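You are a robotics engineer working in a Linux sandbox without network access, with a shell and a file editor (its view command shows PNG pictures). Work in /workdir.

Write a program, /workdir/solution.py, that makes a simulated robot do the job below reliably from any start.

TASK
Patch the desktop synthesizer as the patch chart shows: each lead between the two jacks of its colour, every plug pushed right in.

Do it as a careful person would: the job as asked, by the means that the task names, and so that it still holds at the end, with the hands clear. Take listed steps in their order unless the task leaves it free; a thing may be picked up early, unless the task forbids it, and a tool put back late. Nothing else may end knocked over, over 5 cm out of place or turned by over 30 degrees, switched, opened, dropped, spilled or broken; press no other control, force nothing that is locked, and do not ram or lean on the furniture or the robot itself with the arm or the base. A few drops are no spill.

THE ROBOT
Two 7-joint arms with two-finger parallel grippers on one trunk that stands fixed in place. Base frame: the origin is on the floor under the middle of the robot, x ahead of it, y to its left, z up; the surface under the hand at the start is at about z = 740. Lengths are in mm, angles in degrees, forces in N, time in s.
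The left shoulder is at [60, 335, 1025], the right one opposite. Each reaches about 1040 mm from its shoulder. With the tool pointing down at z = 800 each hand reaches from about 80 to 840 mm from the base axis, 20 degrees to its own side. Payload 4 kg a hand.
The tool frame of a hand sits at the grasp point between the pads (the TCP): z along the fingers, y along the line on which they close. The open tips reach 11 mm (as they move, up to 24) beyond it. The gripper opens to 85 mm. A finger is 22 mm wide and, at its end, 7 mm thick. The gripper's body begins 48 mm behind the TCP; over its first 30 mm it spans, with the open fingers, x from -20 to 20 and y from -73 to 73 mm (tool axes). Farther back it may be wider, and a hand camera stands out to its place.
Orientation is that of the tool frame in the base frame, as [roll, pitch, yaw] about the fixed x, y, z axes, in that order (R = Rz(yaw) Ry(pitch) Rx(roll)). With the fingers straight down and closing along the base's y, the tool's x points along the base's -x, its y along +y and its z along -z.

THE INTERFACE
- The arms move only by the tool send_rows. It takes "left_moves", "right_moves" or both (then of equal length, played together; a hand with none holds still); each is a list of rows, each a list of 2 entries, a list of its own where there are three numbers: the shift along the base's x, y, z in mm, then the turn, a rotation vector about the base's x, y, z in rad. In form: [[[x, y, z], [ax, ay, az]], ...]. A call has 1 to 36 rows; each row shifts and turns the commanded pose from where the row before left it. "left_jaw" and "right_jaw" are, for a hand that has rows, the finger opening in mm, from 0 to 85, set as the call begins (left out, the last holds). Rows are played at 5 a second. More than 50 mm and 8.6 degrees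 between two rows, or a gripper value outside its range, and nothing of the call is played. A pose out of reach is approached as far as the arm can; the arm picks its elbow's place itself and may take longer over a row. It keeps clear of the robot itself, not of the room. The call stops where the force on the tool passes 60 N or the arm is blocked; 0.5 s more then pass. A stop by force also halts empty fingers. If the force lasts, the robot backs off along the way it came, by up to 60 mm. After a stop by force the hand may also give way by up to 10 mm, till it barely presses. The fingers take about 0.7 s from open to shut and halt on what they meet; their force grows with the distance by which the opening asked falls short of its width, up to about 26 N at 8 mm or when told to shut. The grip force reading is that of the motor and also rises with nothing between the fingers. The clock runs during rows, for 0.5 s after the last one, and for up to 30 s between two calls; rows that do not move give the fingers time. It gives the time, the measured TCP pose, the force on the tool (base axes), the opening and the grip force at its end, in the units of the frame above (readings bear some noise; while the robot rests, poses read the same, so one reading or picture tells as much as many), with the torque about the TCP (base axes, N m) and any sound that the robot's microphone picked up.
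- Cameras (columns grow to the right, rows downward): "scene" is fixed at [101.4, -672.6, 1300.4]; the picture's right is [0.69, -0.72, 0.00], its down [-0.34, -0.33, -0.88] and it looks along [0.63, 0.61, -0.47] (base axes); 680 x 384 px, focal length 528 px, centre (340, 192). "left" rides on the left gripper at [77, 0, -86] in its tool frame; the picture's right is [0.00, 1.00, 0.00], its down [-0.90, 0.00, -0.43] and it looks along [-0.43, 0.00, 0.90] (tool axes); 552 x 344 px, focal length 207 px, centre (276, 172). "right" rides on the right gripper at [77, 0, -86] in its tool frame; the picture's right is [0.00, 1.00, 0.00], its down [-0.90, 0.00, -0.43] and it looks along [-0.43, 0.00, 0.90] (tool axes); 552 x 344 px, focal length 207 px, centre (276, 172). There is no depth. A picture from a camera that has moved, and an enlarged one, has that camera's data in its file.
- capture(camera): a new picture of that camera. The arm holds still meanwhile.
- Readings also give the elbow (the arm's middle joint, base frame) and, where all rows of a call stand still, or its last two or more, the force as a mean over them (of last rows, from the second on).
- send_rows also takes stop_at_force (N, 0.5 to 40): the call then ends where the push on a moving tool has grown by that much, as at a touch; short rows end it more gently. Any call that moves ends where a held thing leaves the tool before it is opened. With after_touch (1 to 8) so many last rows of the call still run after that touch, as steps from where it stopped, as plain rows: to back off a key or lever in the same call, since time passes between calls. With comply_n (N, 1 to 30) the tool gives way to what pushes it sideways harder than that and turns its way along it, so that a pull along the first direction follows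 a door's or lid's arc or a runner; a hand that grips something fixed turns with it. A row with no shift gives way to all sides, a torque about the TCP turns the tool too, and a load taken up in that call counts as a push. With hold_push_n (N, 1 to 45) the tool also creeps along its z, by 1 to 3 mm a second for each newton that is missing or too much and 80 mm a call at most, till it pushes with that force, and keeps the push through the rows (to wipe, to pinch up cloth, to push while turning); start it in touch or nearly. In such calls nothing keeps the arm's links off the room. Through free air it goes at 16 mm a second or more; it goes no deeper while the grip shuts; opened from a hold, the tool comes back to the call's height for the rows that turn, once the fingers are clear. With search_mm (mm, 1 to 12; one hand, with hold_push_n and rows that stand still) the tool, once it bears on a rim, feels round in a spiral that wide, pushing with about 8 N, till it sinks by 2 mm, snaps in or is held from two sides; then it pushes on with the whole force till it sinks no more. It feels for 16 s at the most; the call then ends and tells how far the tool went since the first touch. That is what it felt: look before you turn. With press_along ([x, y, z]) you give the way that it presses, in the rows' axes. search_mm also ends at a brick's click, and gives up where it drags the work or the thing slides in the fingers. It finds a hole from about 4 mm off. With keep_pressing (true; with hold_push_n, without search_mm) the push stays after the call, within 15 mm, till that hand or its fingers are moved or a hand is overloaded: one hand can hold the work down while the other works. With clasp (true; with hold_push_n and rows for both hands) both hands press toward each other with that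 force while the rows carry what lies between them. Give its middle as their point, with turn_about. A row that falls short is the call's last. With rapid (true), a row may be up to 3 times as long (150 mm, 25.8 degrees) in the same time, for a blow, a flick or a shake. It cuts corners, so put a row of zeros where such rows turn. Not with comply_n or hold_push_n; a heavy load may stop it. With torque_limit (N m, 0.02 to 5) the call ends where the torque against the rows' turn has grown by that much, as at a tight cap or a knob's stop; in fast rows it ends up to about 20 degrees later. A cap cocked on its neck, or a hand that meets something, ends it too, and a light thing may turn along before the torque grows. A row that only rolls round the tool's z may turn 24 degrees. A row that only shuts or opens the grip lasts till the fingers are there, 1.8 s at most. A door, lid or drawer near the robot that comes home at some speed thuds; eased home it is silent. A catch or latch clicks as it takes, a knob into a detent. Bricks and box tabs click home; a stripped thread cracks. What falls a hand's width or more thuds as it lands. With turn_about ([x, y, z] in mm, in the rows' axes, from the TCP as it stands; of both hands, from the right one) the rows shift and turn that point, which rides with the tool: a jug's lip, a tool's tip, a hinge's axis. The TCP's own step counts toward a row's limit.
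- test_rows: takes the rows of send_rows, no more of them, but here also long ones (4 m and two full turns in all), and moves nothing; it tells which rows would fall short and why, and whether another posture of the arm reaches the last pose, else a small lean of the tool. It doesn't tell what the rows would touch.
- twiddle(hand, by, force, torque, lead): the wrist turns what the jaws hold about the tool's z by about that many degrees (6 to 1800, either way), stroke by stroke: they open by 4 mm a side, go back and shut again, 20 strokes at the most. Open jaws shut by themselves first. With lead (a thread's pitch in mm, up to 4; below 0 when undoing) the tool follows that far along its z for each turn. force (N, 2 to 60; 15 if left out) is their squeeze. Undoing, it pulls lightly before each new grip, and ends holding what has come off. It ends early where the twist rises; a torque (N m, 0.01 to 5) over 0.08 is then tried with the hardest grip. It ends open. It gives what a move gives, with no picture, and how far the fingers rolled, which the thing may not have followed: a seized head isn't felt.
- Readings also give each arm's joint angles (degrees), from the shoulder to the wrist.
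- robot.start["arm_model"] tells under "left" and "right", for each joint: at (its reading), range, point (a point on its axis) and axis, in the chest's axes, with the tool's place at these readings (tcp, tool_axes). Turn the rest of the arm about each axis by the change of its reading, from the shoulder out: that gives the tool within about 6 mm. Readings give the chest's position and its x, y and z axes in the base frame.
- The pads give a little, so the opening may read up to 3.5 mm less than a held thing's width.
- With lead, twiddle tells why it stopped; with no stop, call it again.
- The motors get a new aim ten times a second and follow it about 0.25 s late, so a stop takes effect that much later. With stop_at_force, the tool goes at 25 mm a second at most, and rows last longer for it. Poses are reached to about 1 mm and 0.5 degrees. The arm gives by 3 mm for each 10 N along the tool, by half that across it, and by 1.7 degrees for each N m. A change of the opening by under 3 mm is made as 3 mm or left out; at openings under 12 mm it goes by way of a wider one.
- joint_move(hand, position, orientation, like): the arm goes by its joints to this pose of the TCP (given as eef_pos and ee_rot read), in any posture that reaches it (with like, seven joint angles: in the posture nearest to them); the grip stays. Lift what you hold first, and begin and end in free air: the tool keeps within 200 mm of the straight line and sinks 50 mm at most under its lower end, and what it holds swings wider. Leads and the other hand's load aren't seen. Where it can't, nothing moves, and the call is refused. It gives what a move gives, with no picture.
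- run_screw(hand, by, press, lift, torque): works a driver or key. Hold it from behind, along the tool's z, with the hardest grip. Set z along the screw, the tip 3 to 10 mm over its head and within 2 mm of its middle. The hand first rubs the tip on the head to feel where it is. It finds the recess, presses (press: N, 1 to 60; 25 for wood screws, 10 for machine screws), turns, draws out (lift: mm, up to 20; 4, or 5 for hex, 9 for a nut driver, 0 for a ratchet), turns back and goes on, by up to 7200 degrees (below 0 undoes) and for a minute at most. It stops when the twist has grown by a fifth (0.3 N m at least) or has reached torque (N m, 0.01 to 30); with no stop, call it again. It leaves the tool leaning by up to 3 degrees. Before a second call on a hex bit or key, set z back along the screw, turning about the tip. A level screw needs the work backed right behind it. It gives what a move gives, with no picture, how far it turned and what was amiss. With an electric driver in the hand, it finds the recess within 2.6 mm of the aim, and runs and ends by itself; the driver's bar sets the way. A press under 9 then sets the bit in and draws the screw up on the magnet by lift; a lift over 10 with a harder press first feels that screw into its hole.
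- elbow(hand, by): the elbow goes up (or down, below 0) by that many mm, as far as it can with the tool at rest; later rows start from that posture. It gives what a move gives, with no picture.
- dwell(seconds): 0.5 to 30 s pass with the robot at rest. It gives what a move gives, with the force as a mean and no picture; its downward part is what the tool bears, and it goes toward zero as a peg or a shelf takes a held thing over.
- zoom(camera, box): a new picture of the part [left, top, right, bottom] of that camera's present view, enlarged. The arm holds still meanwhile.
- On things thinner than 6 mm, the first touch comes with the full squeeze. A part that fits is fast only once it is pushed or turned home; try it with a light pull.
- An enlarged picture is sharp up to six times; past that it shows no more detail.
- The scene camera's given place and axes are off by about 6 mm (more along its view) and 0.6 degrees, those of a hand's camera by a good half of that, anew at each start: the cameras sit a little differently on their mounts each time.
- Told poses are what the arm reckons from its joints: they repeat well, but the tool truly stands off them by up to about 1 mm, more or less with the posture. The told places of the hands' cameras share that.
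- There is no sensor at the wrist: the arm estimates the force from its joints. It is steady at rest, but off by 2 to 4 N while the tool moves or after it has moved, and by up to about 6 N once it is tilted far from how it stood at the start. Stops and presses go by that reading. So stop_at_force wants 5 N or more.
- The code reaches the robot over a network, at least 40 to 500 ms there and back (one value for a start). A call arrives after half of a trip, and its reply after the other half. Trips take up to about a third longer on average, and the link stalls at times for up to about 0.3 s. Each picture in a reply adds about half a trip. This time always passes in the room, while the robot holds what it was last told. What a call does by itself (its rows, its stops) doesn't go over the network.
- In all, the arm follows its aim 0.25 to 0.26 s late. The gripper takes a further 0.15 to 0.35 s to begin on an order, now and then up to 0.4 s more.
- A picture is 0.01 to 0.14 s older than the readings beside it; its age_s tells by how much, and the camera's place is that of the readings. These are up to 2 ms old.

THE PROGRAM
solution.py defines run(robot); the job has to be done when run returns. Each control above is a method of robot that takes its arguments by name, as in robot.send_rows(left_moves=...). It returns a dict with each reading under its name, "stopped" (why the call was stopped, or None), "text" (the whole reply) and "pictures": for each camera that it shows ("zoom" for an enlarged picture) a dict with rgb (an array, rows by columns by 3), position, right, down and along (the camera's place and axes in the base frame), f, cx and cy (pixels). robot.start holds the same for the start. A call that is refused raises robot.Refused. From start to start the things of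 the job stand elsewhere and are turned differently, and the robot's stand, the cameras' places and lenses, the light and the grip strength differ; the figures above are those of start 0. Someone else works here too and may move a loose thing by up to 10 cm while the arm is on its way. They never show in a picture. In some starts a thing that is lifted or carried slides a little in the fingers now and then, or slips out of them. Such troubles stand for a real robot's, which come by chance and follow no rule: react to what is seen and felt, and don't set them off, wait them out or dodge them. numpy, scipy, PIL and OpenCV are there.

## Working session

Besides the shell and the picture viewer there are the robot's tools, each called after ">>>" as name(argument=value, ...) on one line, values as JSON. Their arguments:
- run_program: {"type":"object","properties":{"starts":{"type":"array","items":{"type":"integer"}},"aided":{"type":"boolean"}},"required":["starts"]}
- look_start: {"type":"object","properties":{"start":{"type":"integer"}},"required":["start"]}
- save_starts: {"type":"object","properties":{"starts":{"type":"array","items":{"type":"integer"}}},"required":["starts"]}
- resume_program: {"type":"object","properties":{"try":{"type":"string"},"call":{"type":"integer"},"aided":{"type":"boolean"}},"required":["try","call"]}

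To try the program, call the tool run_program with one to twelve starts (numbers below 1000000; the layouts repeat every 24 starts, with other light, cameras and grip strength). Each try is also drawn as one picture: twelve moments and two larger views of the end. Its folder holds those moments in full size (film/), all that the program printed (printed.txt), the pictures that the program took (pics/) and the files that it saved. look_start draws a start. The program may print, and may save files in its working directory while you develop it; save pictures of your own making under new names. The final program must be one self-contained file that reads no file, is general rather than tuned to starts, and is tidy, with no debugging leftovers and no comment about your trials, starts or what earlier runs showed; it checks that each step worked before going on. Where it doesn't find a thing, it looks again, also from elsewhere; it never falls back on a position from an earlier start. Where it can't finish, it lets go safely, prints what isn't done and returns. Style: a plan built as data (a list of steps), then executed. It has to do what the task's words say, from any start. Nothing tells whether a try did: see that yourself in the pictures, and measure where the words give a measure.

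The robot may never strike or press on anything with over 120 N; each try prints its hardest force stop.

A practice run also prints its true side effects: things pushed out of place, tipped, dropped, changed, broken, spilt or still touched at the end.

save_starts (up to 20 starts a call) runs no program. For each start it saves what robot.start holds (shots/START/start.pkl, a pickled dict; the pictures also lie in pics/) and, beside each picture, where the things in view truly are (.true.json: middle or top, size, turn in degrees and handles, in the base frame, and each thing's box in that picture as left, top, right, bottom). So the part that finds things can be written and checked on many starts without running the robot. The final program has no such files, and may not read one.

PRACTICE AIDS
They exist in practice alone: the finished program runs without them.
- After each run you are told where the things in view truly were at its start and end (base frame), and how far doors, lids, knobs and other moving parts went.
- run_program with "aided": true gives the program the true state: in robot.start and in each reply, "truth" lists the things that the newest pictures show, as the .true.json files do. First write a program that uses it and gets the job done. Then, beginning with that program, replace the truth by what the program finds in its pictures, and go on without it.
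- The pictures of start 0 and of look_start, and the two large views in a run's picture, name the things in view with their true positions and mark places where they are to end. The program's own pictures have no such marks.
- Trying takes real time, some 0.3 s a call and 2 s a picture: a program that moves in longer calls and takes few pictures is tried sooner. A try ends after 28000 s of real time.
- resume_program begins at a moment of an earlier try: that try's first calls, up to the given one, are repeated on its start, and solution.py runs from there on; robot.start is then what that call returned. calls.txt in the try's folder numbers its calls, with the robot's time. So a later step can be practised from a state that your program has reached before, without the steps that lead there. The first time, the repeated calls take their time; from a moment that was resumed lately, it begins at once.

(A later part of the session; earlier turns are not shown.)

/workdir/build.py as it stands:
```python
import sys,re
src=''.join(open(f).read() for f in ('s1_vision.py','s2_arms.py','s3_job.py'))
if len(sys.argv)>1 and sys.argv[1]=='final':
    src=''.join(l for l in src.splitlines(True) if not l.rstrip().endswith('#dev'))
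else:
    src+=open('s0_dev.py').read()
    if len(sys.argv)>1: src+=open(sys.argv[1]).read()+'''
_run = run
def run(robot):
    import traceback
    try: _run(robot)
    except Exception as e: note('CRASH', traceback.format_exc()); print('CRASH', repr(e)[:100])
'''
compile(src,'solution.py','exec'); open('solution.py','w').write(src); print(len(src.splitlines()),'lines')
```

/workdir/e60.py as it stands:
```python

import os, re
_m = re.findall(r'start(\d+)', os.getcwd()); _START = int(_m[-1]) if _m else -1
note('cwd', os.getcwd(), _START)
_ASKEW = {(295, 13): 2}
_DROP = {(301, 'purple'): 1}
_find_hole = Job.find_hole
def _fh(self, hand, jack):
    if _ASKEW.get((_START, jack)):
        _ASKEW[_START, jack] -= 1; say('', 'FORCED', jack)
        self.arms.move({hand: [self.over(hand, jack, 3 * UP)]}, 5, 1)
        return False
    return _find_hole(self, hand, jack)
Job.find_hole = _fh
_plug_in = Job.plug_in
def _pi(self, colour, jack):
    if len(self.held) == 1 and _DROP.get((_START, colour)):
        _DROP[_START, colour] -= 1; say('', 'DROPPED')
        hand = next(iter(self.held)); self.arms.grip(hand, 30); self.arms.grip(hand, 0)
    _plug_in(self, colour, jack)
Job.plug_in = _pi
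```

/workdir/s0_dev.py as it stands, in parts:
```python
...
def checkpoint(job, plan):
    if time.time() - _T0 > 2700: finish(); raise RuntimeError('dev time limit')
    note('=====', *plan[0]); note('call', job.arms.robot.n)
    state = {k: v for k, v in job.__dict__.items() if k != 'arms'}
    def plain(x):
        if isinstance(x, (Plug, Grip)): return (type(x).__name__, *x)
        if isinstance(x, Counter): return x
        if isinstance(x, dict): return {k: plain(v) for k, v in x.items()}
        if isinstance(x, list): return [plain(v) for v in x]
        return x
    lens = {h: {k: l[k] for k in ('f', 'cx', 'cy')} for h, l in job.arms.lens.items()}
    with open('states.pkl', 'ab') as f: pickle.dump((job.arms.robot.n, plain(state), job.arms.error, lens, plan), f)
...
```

```bash
cd /workdir && cat s3_job.py
```

```text
# ---------------------------------------------------------------- the job

SETBACKS_PER_LEAD = 9

# How far a plug stands out of its jack: at the detent, at most when it is right in, and beyond doubt.
AT_DETENT, RIGHT_IN, SURELY_IN = 6.5, 1.2, 0.7

# How far aside a plug dangles, and from how far back and up the free hand watches it, one try after the other.
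WATCHING = [(100, 95, 100), (240, 95, 100), (240, 95, 50), (240, 130, 130)]

# Where a plug comes down beside its jack, one try after the other, to get past the cables.
DESCENTS = [(-18, 0), (20, 0), (-10, -13), (-10, 13)]

# How far ahead of its jack a pin comes down, and how wide it then feels round, one try after the other.
PECKS = [(-0.3, 0), (-1.6, 0), (1, 0), (-0.3, 6), (-0.3, 9)]

# How a hand that has caught a cable steps out from under it, one try after the other: ahead, aside.
SIDESTEPS = [(-40, 0), (-40, 0), (120, 0), (-40, 45), (0, -90)]


class Job:
    """What is known of the scene, and the steps of the plan."""

    def __init__(self, robot):
        self.arms = Arms(robot)
        self.centre, self.yaw = None, 0.
        self.patch, self.paper = {}, {}
        self.lying = {}             # colour: its plugs, where they were last seen
        self.lead = None            # the colour being worked on
        self.held = {}              # hand: its Grip
        self.plugged = {}           # jack: how far its plug stands out
        self.rechecked = set()      # jacks whose plugs were looked at a second time from close by
        self.setbacks = Counter()

    @property
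    def jacks(self):
        return self.centre + JACKS @ about_z(self.yaw).T

    @property
    def empty(self):
        return [jack for jack in range(len(JACKS)) if jack not in self.plugged]

    def is_in(self, jack):
        return self.plugged.get(jack, np.inf) < RIGHT_IN

    def near_synth(self, x, y, z):
        return self.centre + about_z(self.yaw) @ [x, y, z]

    def drop_to(self, point):
        """How far the panel, board or table under a point is below the panel."""
        x, y, _ = abs((point - self.centre) @ about_z(self.yaw))
        return 0. if x < 95 and y < 190 else PANEL_OVER_BOARD if x < 162 and y < 442 else PANEL_OVER_TABLE

    def maps(self, views, colour):
        return [(view, colour_map(view, colour, self.paper[view.hand])) for view in views]

    def go(self, ways, *pace, **options):
        if not self.arms.move(ways, *pace, **options):
            raise Trouble('a hand did not get where it was sent')

    def both(self, pose_of, **options):
        self.arms.move({hand: [pose_of(side)] for hand, side in SIDE.items()}, **options)

    def rest(self, hand):
        return np.array([540., 0.6 * self.centre[1] + 270 * SIDE[hand], self.centre[2] + 220]), leaning(0, 25)

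    def turning_place(self, hand, y, height):
        """Where a hand rolls over between its two ways of working, camera on top and camera underneath."""
        return np.array([560, y, self.centre[2] + height]), scooping(-55 * SIDE[hand], 50)

    def park(self, hand):
        arms = self.arms
        position, axes = arms.pose(hand)
        raised = within_reach(hand, np.r_[position[:2], max(position[2], self.centre[2] + 170)], axes)
        rolled = [self.turning_place(hand, position[1], 220)] if axes[2, 0] > 0 else []
        if not arms.move({hand: [raised, *rolled, self.rest(hand)]}) or arms.is_wound_up(hand):
            arms.unwind(hand, *self.rest(hand))

    # ---- looking the scene over

    def find_synth(self):
        arms = self.arms
        for hand, side in SIDE.items():
            if arms.is_wound_up(hand):
                arms.unwind(hand, [500, 60 + 270 * side, 1080], leaning(0, 15))
        for x, spread, z in ((560, 200, 1020), (600, 130, 1100), (520, 280, 1100)):
            self.both(lambda side: ([x, 60 + spread * side, z], leaning(0, 15)), jaws={'left': 85, 'right': 85})
            views = [arms.look(hand) for hand in SIDE]
            pose = find_panel(views)
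            papers = [paper_colour(view, *pose) for view in views] if pose else [None]
            if all(paper is not None for paper in papers):
                (self.centre, self.yaw), self.paper = pose, dict(zip(SIDE, papers))
                return
        raise Trouble('the synthesizer was not found')

    def read_the_chart(self):
        readings = []
        for x, y, z, size in ((-70, 130, 300, 400), (-50, 100, 280, 480), (-90, 170, 330, 560)):
            self.both(lambda side: (self.near_synth(x, y * side, z), leaning(-10 * side, 45)))
            for hand in SIDE:
                reading = read_chart(self.arms.look(hand, self.near_synth(265, 0, 80), size))
                note('chart', reading, self.paper)  #dev
                if reading and reading in readings:
                    self.patch = reading
                    return
                readings.append(reading)
        raise Trouble('the chart could not be read')

    def over_leads(self, side):
        return self.near_synth(-20, 345 * side, 130), scooping(-72 * side, 55)

    def measure_jacks(self):
        arms = self.arms

        def pictures(pose_of, size):
            self.both(pose_of)
            return [arms.look(hand, self.near_synth(-35, 70 * side, 0), size) for hand, side in SIDE.items()]

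        for shift in (0, -20, 20):
            views = pictures(lambda side: (self.near_synth(shift - 60, 110 * side, 100), leaning(0, 12)), 170)
            pose = find_jack_rows(views, self.centre, self.yaw, self.empty)
            if not pose:
                continue
            views += pictures(lambda side: (self.near_synth(shift - 90, 100 * side, 95), leaning(-25 * side)), 150)
            views += pictures(lambda side: (self.near_synth(shift - 40, 190 * side, 130), scooping(-75 * side, 60)), 200)
            self.both(self.over_leads)
            fingers = [arms.look(hand, arms.pose(hand)[0] + 8 * arms.pose(hand)[1][:, 0], 80) for hand in SIDE]
            fit = adjust(views, fingers, *pose)
            if fit:
                self.centre, self.yaw, arms.error = fit
                return
        raise Trouble('the jacks were not found')

    def behind_cheek(self, view, point):
        """Whether a red cheek of the synthesizer lies on the line of sight to a point."""
        sight = point + np.outer(np.arange(-9, 120, 3), unit(view.eye - point))
        x, y, z = ((sight - self.centre) @ about_z(self.yaw)).T
        return np.any((abs(x) < 100) & (abs(abs(y) - 184) < 12) & (z < 6))

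    def look_for(self, colours, pose_of, y, drops):
        """Notes the plugs that lie about y to either side of the synthesizer, so far below its panel."""
        self.both(pose_of)
        found = {colour: [] for colour in colours}
        for hand, side in SIDE.items():
            view = self.arms.look(hand, self.near_synth(0, y * side, -drops[0]), 240)
            for colour in colours:
                maps = self.maps([view], colour)
                for drop in drops:
                    plugs = lying_plugs(maps, self.near_synth(0, y * side, RADIUS - drop), 210, 130)
                    found[colour] += [plug for plug in plugs if self.drop_to(plug.centre) == drop
                                      and not self.behind_cheek(view, plug.centre)]
        note('lying', {c: [(p.centre.round(), round(p.score, 2)) for p in found[c]] for c in found})  #dev
        self.lying.update({colour: sorted(plugs, key=lambda p: -p.score)[:2] for colour, plugs in found.items() if plugs})
        self.arms.move({hand: [self.rest(hand)] for hand in SIDE})

    def search(self, colour):
        """Looks for a lead that isn't seen yet: beside the synthesizer, on and before it, and farther out."""
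        for pose_of, y in ((self.over_leads, 280),
                           (lambda side: (self.near_synth(-50, 110 * side, 230), leaning(0, 12)), 90),
                           (lambda side: (self.near_synth(-120, 400 * side, 200), leaning(25 * side, 25)), 500)):
            if colour not in self.lying:
                self.look_for([colour], pose_of, y, [PANEL_OVER_BOARD, PANEL_OVER_TABLE, 0.])

    def find_leads(self):
        self.look_for(self.patch, self.over_leads, 280, [PANEL_OVER_BOARD])
        for colour in self.patch:
            self.search(colour)

    def follow_synth(self):
        """Checks that the jacks are still where they were, and finds them anew if not."""
        views = [self.arms.look(hand, self.near_synth(-35, 0, 0), 260) for hand in SIDE]
        pose = find_jack_rows(views, self.centre, self.yaw, self.empty)
        if not pose:
            rough = find_panel([self.arms.look(hand) for hand in SIDE])
            pose = rough and find_jack_rows(views, np.r_[rough[0][:2], self.centre[2]], rough[1], self.empty)
        pose = pose and settle(views, *pose, self.empty)
        note('follow', pose and (pose[0] - self.centre, pose[1] - self.yaw))  #dev
        if pose and np.abs(pose[0] + JACKS @ about_z(pose[1]).T - self.jacks).max() > 2:
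            say('SYNTH', (pose[0] - self.centre)[:2].round(), round(pose[1] - self.yaw, 1))  #dev
            self.centre, self.yaw = pose

    # ---- taking a lead in both hands

    def holds_plug(self, hand):
        return 9 < self.arms.width(hand) < 14

    def check_grips(self):
        if not all(map(self.holds_plug, self.held)):
            raise Trouble(f'a plug of the {self.lead} lead is not in the fingers')

    def grasp(self, hand, plug, backward, dip):
        """Grasp of a lying plug along or against its pin, turned as far as the reach asks: (turn, pose, grip)."""
        radial = bearing(plug.centre - SHOULDER[hand])
        off = (bearing(plug.axis) + 180 * backward - radial + 180) % 360 - 180
        for turn in range(0, 60, 3):
            azimuth = radial + off - np.sign(off) * turn
            axes, ahead = scooping(azimuth, dip), heading(azimuth)
            position = plug.centre - RADIUS * UP - 4.5 * ahead - axes @ FINGER_CORNER
            if abs(off) - turn < 112 and stretch(hand, position, axes) < LONGEST_REACH:
                break
        behind = [plug.centre - step * ahead for step in (40, 80, 120)]
        if dip == SLANT and any(self.drop_to(point) < self.drop_to(plug.centre) - 20 for point in behind):
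            turn += 90
        grip = Grip((plug.centre - UP - position) @ axes, (-ahead if backward else ahead) @ axes, dip == SLANT)
        return turn, (position, axes), grip

    def approach(self, hand, position, axes):
        hover = position - 55 * axes[:, 2] + 15 * UP
        return [self.turning_place(hand, position[1], 200), within_reach(hand, hover + 90 * UP, axes), (hover, axes)]

    def choose_grasp(self, plugs):
        """Prefers a plug whose twin has room to roll, a grip to plug in from, and fingers that need not turn the plug."""
        choices = []
        for plug in plugs:
            crowded = any(np.linalg.norm(twin.centre - other.centre) < 55
                          for twin in plugs if twin is not plug for others in self.lying.values() for other in others)
            for hand, side in SIDE.items():
                across = side * (plug.centre[1] - self.centre[1]) < 0
                for style in ((False, SLANT), (False, 65), (True, 65)):
                    turn, pose, grip = self.grasp(hand, plug, *style)
                    choices.append((turn + 30 * (not grip.handy) + 40 * crowded + 25 * across, hand, plug, style, pose))
        for _, hand, plug, style, pose in sorted(choices, key=lambda choice: choice[0])[:6]:
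            if self.arms.can_reach(hand, self.approach(hand, *pose) + [pose]):
                return hand, plug, style
        raise Trouble(f'the {self.lead} lead is out of reach')

    def pick(self, colour):
        """Takes a plug and whisks it up over its twin, before that can roll into another lead."""
        arms = self.arms
        self.search(colour)
        if colour not in self.lying:
            self.setbacks[colour] += 2
            raise Trouble(f'the {colour} lead was not found')
        plugs = self.lying.pop(colour)
        hand, plug, style = self.choose_grasp(plugs)
        to_twin = sum(other.centre - plug.centre for other in plugs) * [1, 1, 0]
        self.go({hand: self.approach(hand, *self.grasp(hand, plug, *style)[1])}, jaws={hand: 30})
        seen = lying_plugs(self.maps([arms.look(hand, plug.centre, 90)], colour), plug.centre, 25, 25)
        seen = [p for p in seen if np.linalg.norm(p.centre - plug.centre) < 20 and p.axis @ plug.axis > 0.9]
        note('pick', colour, hand, style, plug, seen)  #dev
        if not seen:
            raise Trouble(f'the {colour} plug is no longer where it was seen')
        turn, (position, axes), self.held[hand] = self.grasp(hand, seen[0], *style)
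        self.go({hand: [(position + 18 * UP, axes), (position - 0.3 * UP, axes)]}, 12, 2)
        level, aside = scooping(bearing(axes[:, 2])), to_twin + 70 * plug.axis
        lift = [within_reach(hand, position + height * UP + share * aside, between(axes, level, share))
                for height, share in ((100, 0.15), (200, 0.45), (320, 1), (420, 1))]
        arms.send({hand: [STILL] + arms.rows_through({hand: lift}, 145, 1, 25)[hand]}, {hand: 0}, rapid=True)
        self.check_grips()
        arms.move({hand: [self.turning_place(hand, position[1], 410), self.hang_pose(hand)]}, easing=5)

    def hang_point(self, hand, aside=WATCHING[0][0]):
        x, y, z = self.centre
        return np.array([x - 130, np.clip(y + aside * SIDE[hand], -250, 250), z + 130])

    def hang_pose(self, hand, aside=WATCHING[0][0]):
        """Pose at which the free plug dangles at the hang point, given how the cable leaves the hand."""
        azimuth, grip = -25 * SIDE[hand], self.held[hand]
        axes = leaning(azimuth)
        cable = -axes @ grip.axis
        bend = (np.degrees(np.arctan2(cable @ heading(azimuth), -cable[2])) + 90) % 360 - 90
        out, down = (np.interp(bend, (-90, 0, 90, 180), arc) for arc in ((-90, 0, 90, 50), (335, 389, 335, 272)))
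        return self.hang_point(hand, aside) + [-out, 0, down] - axes @ grip.centre, axes

    def catch_pose(self, hand, point, back=0., up=0., axis=-UP, azimuth=52):
        """Pose that takes a plug hanging at a point in the grip to plug in from."""
        ahead = tool_axes(axis, heading(-azimuth * SIDE[hand]))
        axes = tool_axes(ahead @ PIN_WAY, axis)
        return point - axes @ UPRIGHT.centre - ahead @ [back, 0, up], axes

    def way_to_catch(self, hand, plug):
        """Way to a dangling plug, as well in line with it as the arm allows where the cable's curl tilts it."""
        for share in (1, 0.7, 0.4, 0):
            axis = unit(share * plug.axis - (1 - share) * UP)
            for azimuth in (52, 35, 70):
                way = [self.catch_pose(hand, plug.centre, *offset, axis, azimuth) for offset in ((45, 10), (0, 0))]
                if way[0][1][2, 2] > -0.975 and self.arms.can_reach(hand, way):
                    if (share, azimuth) != (1, 52): say('way', share, azimuth)  #dev
< truncated lines 279-377 >
...HER[hand]: self.waiting_way(OTHER[hand], self.twin(jack), jack)}, 36)
            return
        behind = max(b for b in range(0, 61, 15) if not b or stretch(hand, *self.over(hand, jack, [b, 0, 70])) < LONGEST_REACH)
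        offsets = [behind, 30 * SIDE[hand], 130], [behind, 0, 70], [0, 0, 50], [0, 0, 10]
        self.go({hand: [self.over(hand, jack, offset) for offset in offsets]}, 28, 2)

    def see_grip(self, hand, jack):
        """Corrects the grip by where the plug shows over its jack; tells whether it still sits right.

        A part of what shows as a shift across is the camera's own error.
        """
        (position, axes), grip = self.arms.pose(hand), self.held[hand]
        seen, = self.maps([self.arms.look(hand, self.jacks[jack] + 15 * UP, 90)], self.lead)
        along, across, score = held_tip(*seen, position + axes @ (grip.centre + TO_TIP * grip.axis), axes @ grip.axis)
        say(f'<{along:.0f} {across @ axes[:, 1]:.1f}' + ('?>' if score < 0.6 else '>'))  #dev
        if score < 0.52 or abs(along) > 4.7:
            return False
        self.held[hand] = grip._replace(centre=grip.centre + along * grip.axis + 0.75 * across @ axes)
        return True

    def find_hole(self, hand, jack):
        """Lowers the pin onto the jack, each time a little elsewhere, till it sinks in; tells whether it did."""
        arms = self.arms
        for ahead, width in PECKS:
            peck, deep = ahead * unit(arms.pose(hand)[1][:, 2] * [1, 1, 0]), 4.5
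            way = [self.over(hand, jack, peck - depth * UP) for depth in (self.depth(hand, jack), 18)]
            arms.move({hand: way}, 2, 1, stop_at_force=8)
            say(round(self.depth(hand, jack)))  #dev
            if width and self.depth(hand, jack) < deep:
                arms.send({hand: [STILL] * 6}, hold_push_n=9, search_mm=width, press_along=[0, 0, -1])
                deep = 5 if arms.reading['stopped'] else 7
                say(('s' if arms.reading['stopped'] else 'sn') + f'{self.depth(hand, jack):.0f}')  #dev
            self.check_grips()
            if arms.snapped or self.depth(hand, jack) > deep:
                return arms.snapped or self.depth(hand, jack) < 14
            arms.move({hand: [self.over(hand, jack, (16 if width else 5) * UP)]}, 6, 1)
            if width and not self.see_grip(hand, jack):
                break
        return False

    def round_plug(self, hand, jack):
        """Pose that has the fingers high on the body of the plug that stands in a jack."""
        return self.over(hand, jack, (self.plugged[jack] - PIN) * UP, UPRIGHT)

    def regrip(self, hand, jack):
        """Shuts the loosened fingers on the plug that stands in a jack, so that nothing strains it sideways."""
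        arms = self.arms
        position, axes = self.round_plug(hand, jack)
        position += axes[:, 1] * np.clip((arms.pose(hand)[0] - position) @ axes[:, 1], -1.5, 1.5)
        arms.move({hand: [(position, axes)]}, 5, 1)
        arms.grip(hand, 0)
        self.held[hand] = UPRIGHT
        if arms.width(hand) < RADIUS:
            del self.plugged[jack]
        self.check_grips()

    def push(self, hand, jack, lean):
        """Pushes a plug home in one short stroke, and once more and harder if it has not snapped in.

        The arm bends outward under load, so the push leans toward the shoulder.
        """
        arms = self.arms
        way = lean * unit((SHOULDER[hand] - self.jacks[jack]) * [1, 1, 0]) - UP
        out = 0 if arms.snapped else self.plugged.get(jack, AT_DETENT)
        for travel, sinking in ((out + 13, out), (21, 0)):
            arms.shift(hand, [way * travel / 4] * 4 + [0 * UP] + [(-way * travel - sinking * UP) / 2] * 2)
            say('p' + 'xS'[arms.snapped] + str(round(arms.reading[hand + '_force'][2])))  #dev
            if arms.snapped:
                return
        arms.shift(hand, [out * UP])

    def stands_out(self, hand, jack, unseen):
        out = rim_height(self.arms.look(hand, self.jacks[jack] + 18 * UP, 70), self.jacks[jack])
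        true = [t['centre'][2] - 809 for t in keep.truth or [] if 'plug' in t['name'] and np.linalg.norm(t['centre'][:2] - self.jacks[jack][:2]) < 6]  #dev
        say(('h?' if out is None else f'h{out:.1f}') + (f'({true[0]:.0f})' if true and true[0] else ''))  #dev
        return unseen if out is None else max(out, 0)

    def loosen(self, hand, jack):
        """Loosens the fingers and gauges the plug; where its rim is hidden, the snap has to tell."""
        self.arms.grip(hand, LOOSE)
        self.plugged[jack] = min(self.stands_out(hand, jack, 0 if self.arms.snapped else RIGHT_IN), AT_DETENT)

    def askew(self, hand, jack):
        """The trouble of a plug that won't go in. The hand takes it out of the cables; a grip gets two tries."""
        self.draw_out(hand, jack)
        self.lift_clear(hand, self.over(hand, jack, 130 * UP)[0])
        self.held[hand] = self.held[hand]._replace(handy=not self.held[hand].strained, strained=True)
        return Trouble(f'the {self.lead} plug did not go into its jack')

    def insert(self, hand, jack):
        """Finds the jack from just above it and pushes the plug in; the fingers loosen only once it stays there.

        Cables may hide the plug, so a grip that looks wrong counts only once it has been strained.
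        """
        self.check_grips()
        self.arms.snapped = False
        say('', self.lead[:2] + hand[0])  #dev
        shifted = not self.see_grip(hand, jack) and self.held[hand].strained
        if shifted or not self.find_hole(hand, jack):
            raise self.askew(hand, jack)
        self.push(hand, jack, 0.28)
        if self.arms.snapped or self.stands_out(hand, jack, np.inf) < AT_DETENT + 1:
            self.loosen(hand, jack)
        else:
            self.held[hand] = self.held[hand]._replace(strained=True)

    def press(self, hand, jack):
        """Pushes a plug that stands out once more, from a fresh grip."""
        if self.plugged.get(jack, 0) > SURELY_IN:
            say('RE')  #dev
            self.regrip(hand, jack)
            self.arms.snapped = False
            self.push(hand, jack, 0.22)
            self.loosen(hand, jack)

    def draw_out(self, hand, jack):
        if jack in self.plugged:
            self.regrip(hand, jack)
            del self.plugged[jack]
        self.arms.move({hand: [self.over(hand, jack, 15 * UP)]}, 4, 1)
        self.check_grips()

    def work_home(self, hand, jack):
        """A plug that won't go right in has a cable under it: it is drawn out and comes down another way."""
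        self.press(hand, jack)
        for x, y in DESCENTS:
            if self.is_in(jack):
                break
            say('AGAIN', x, y)  #dev
            self.draw_out(hand, jack)
            self.arms.move({hand: [self.over(hand, jack, 75 * UP)]}, 12, 1, stop_at_force=6)
            offsets = [x, y, -self.depth(hand, jack)], [x, y, 8], [0, 0, 8]
            self.arms.move({hand: [self.over(hand, jack, offset) for offset in offsets]}, 10, 1)
            self.insert(hand, jack)
            self.press(hand, jack)
        if jack not in self.plugged:
            raise self.askew(hand, jack)
        self.let_go(hand)

    def lift_clear(self, hand, position):
        """Raises a hand out of the cables, stepping out from under any that it catches."""
        arms = self.arms
        axes = arms.pose(hand)[1]
        for ahead, aside in SIDESTEPS:
            start = arms.pose(hand)[0]
            arms.move({hand: [(position, axes)]}, 25, 1, stop_at_force=6)
            caught = arms.pose(hand)[0]
            if np.linalg.norm(caught - position) < 18:
                return
            say('CAUGHT', round(caught[2] - self.centre[2]))  #dev
            slack = np.r_[caught[:2], max(caught[2] - 10, start[2])]
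            step = ahead * unit(axes[:, 2] * [1, 1, 0]) + aside * axes[:, 1]
            arms.move({hand: [(slack, axes), (slack + step, axes)]}, 12, 1, stop_at_force=8)
            position = position + (arms.pose(hand)[0] - caught) * [1, 1, 0]
        arms.move({hand: [(position, axes)]}, 10, 1)

    def let_go(self, hand):
        self.arms.grip(hand, 20)
        self.held.pop(hand, None)
        position, axes = self.arms.pose(hand)
        self.lift_clear(hand, position + 120 * UP - 70 * axes[:, 2] * [1, 1, 0])
        self.park(hand)

    def plug_in(self, colour, jack):
        if len(self.held) == 1 and self.setbacks[colour]:
            self.follow_synth()
        hand = self.hand_for(jack) if len(self.held) == 2 else next(iter(self.held))
        self.bring(hand, jack)
        self.insert(hand, jack)
        self.work_home(hand, jack)

    # ---- putting things right

    def reach_for(self, hand, jack):
        """Puts a hand's fingers round the plug that stands in a jack."""
        position, axes = self.round_plug(hand, jack)
        back = axes[:, 2] * [1, 1, 0]
        self.go({hand: [(position + 150 * UP - 110 * back, axes), (position + 50 * UP - 55 * back, axes)]}, jaws={hand: 22})
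        self.held[hand] = UPRIGHT
        self.go({hand: [(position, axes)]}, 5, 1, stop_at_force=14)

    def reseat(self, colour, jack):
        hand = self.hand_for(jack)
        say('', 'RESEAT', jack)  #dev
        self.reach_for(hand, jack)
        self.plugged[jack] = min(self.stands_out(hand, jack, self.plugged[jack]), AT_DETENT)
        self.rechecked.add(jack)
        self.work_home(hand, jack)

    def unplug(self, colour, jack):
        """Draws a lead out again whose other end is loose, or askew in the other hand, to catch that end anew."""
        hand = OTHER[next(iter(self.held))] if self.held else self.hand_for(jack)
        say('', 'UNPLUG', jack)  #dev
        if self.held:
            self.arms.move({OTHER[hand]: self.waiting_way(OTHER[hand], self.twin(jack), jack)[1:]}, 36)
        self.reach_for(hand, jack)
        self.draw_out(hand, jack)
        height = 150 if len(self.held) == 2 else 400
        self.lift_clear(hand, within_reach(hand, *self.over(hand, jack, [-0.15 * height, 0, height]))[0])

    def inspect(self):
        """Looks at all plugs once more, from four sides."""
        views = []
        for x, y, z, azimuth in ((-70, 150, 130, -40), (-120, 110, 130, -10)):
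            self.both(lambda side: (self.near_synth(x, y * side, z), leaning(azimuth * side)))
            views += [self.arms.look(hand, self.near_synth(-35, 70 * side, 15), 170) for hand, side in SIDE.items()]
        self.follow_synth()
        self.arms.move({hand: [self.rest(hand)] for hand in SIDE})
        bare = {jack for view in views for jack in spot_jacks(view, self.jacks, 3)}
        for jack in list(self.plugged):
            seen = sorted(out for out in (rim_height(view, self.jacks[jack]) for view in views) if out is not None)
            note('inspect', jack, np.round(seen, 1), jack in bare)  #dev
            if jack in bare and not seen:
                del self.plugged[jack]
            elif seen and seen[(len(seen) - 1) // 2] > RIGHT_IN and jack not in self.rechecked:
                self.plugged[jack] = min(seen[(len(seen) - 1) // 2], AT_DETENT)

    def put_down(self):
        """Lays the lead in the hands down beside the synthesizer, or lets go of it if its other end is in."""
        if len(self.held) == 2:
            self.both(lambda side: (self.near_synth(-125, 75 * side, 15), leaning(-30 * side)))
        for hand in list(self.held):
            if len(self.held) == 1 and not any(jack in self.plugged for jack in self.patch[self.lead]):
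                way = [self.near_synth(0, y * SIDE[hand], z) for y, z in ((230, 380), (260, 200), (400, 30))]
                self.arms.move({hand: [(position, leaning(0)) for position in way]}, 25)
            self.let_go(hand)

    def recover(self):
        """After a setback: frees the hands that hold nothing of use, and gives a lead up after too many."""
        self.setbacks[self.lead] += 1
        for hand in SIDE:
            if hand in self.held and not self.holds_plug(hand):
                self.arms.grip(hand, 30)
                del self.held[hand]
                position, axes = self.arms.pose(hand)
                self.lift_clear(hand, position - 60 * axes[:, 2])
            if hand not in self.held:
                self.park(hand)
        if self.setbacks[self.lead] >= SETBACKS_PER_LEAD:
            self.put_down()

    # ---- the plan

    def unfinished(self):
        return [colour for colour, jacks in self.patch.items() if not all(map(self.is_in, jacks))]

    def turn_of(self, colour):
        """Leads that are begun come first, then the others as they lie clockwise round the synthesizer."""
        in_hand, begun = self.held and colour == self.lead, set(self.patch[colour]) & set(self.plugged)
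        angles = [-bearing(plug.centre - self.centre) % 360 for plug in self.lying.get(colour, [])]
        return not in_hand, not begun, min(angles, default=360)

    def steps_for(self, colour):
        jacks = self.patch[colour]
        empty = [jack for jack in jacks if jack not in self.plugged]
        grips = list(self.held.values()) if colour == self.lead else []
        steps, in_hand = [], len(grips)
        if len(empty) == 1 and not any(grip.handy for grip in grips):
            steps, in_hand, empty = [('unplug', colour, sum(jacks) - empty[0])], in_hand + 1, jacks
        if empty == jacks:
            steps += [('pick', colour), ('catch', colour)][in_hand:] + [('make_ready', colour)]
        steps += [('plug_in', colour, jack) for jack in empty]
        return steps + [('reseat', colour, jack) for jack in jacks if jack not in empty and not self.is_in(jack)]

    def plan(self):
        """The steps that remain, as (action, arguments)."""
        steps = [step for colour in sorted(self.unfinished(), key=self.turn_of)
                 if self.setbacks[colour] < SETBACKS_PER_LEAD for step in self.steps_for(colour)]
        return steps + [('inspect',)] if steps else []


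SURVEY = [('find_synth',), ('read_the_chart',), ('measure_jacks',), ('find_leads',)]


def execute(job, plan):
    """Carries the steps out in their order; tells whether all of them worked."""
    try:
        for action, *arguments in plan:
            checkpoint(job, [(action, *arguments)])  #dev
            job.lead = arguments[0] if arguments else None
            getattr(job, action)(*arguments)
    except Trouble as trouble:
        print('Setback:', trouble)
        note('SETBACK', trouble)  #dev
        return False
    return True


def run(robot):
    robot = Counted(robot)  #dev
    job = Job(robot)
    if resumed(job):  #dev
        SURVEY.clear()  #dev
    if not execute(job, SURVEY):
        print('Not done: no lead is patched.')
        return
    while plan := job.plan():
        if execute(job, plan):
            job.setbacks.update(job.unfinished())
        else:
            job.recover()
    left = job.unfinished()
    print('Not done: ' + ', '.join(left) if left else 'All leads are patched.')
    finish()  #dev
```

```bash
cd /workdir && sed -i 's/_T0 > 2700/_T0 > 2600/' s0_dev.py && python3 build.py e60.py && python3 -m pyflakes solution.py | head
```

```text
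1396 lines
python3.13: No module named pyflakes
```

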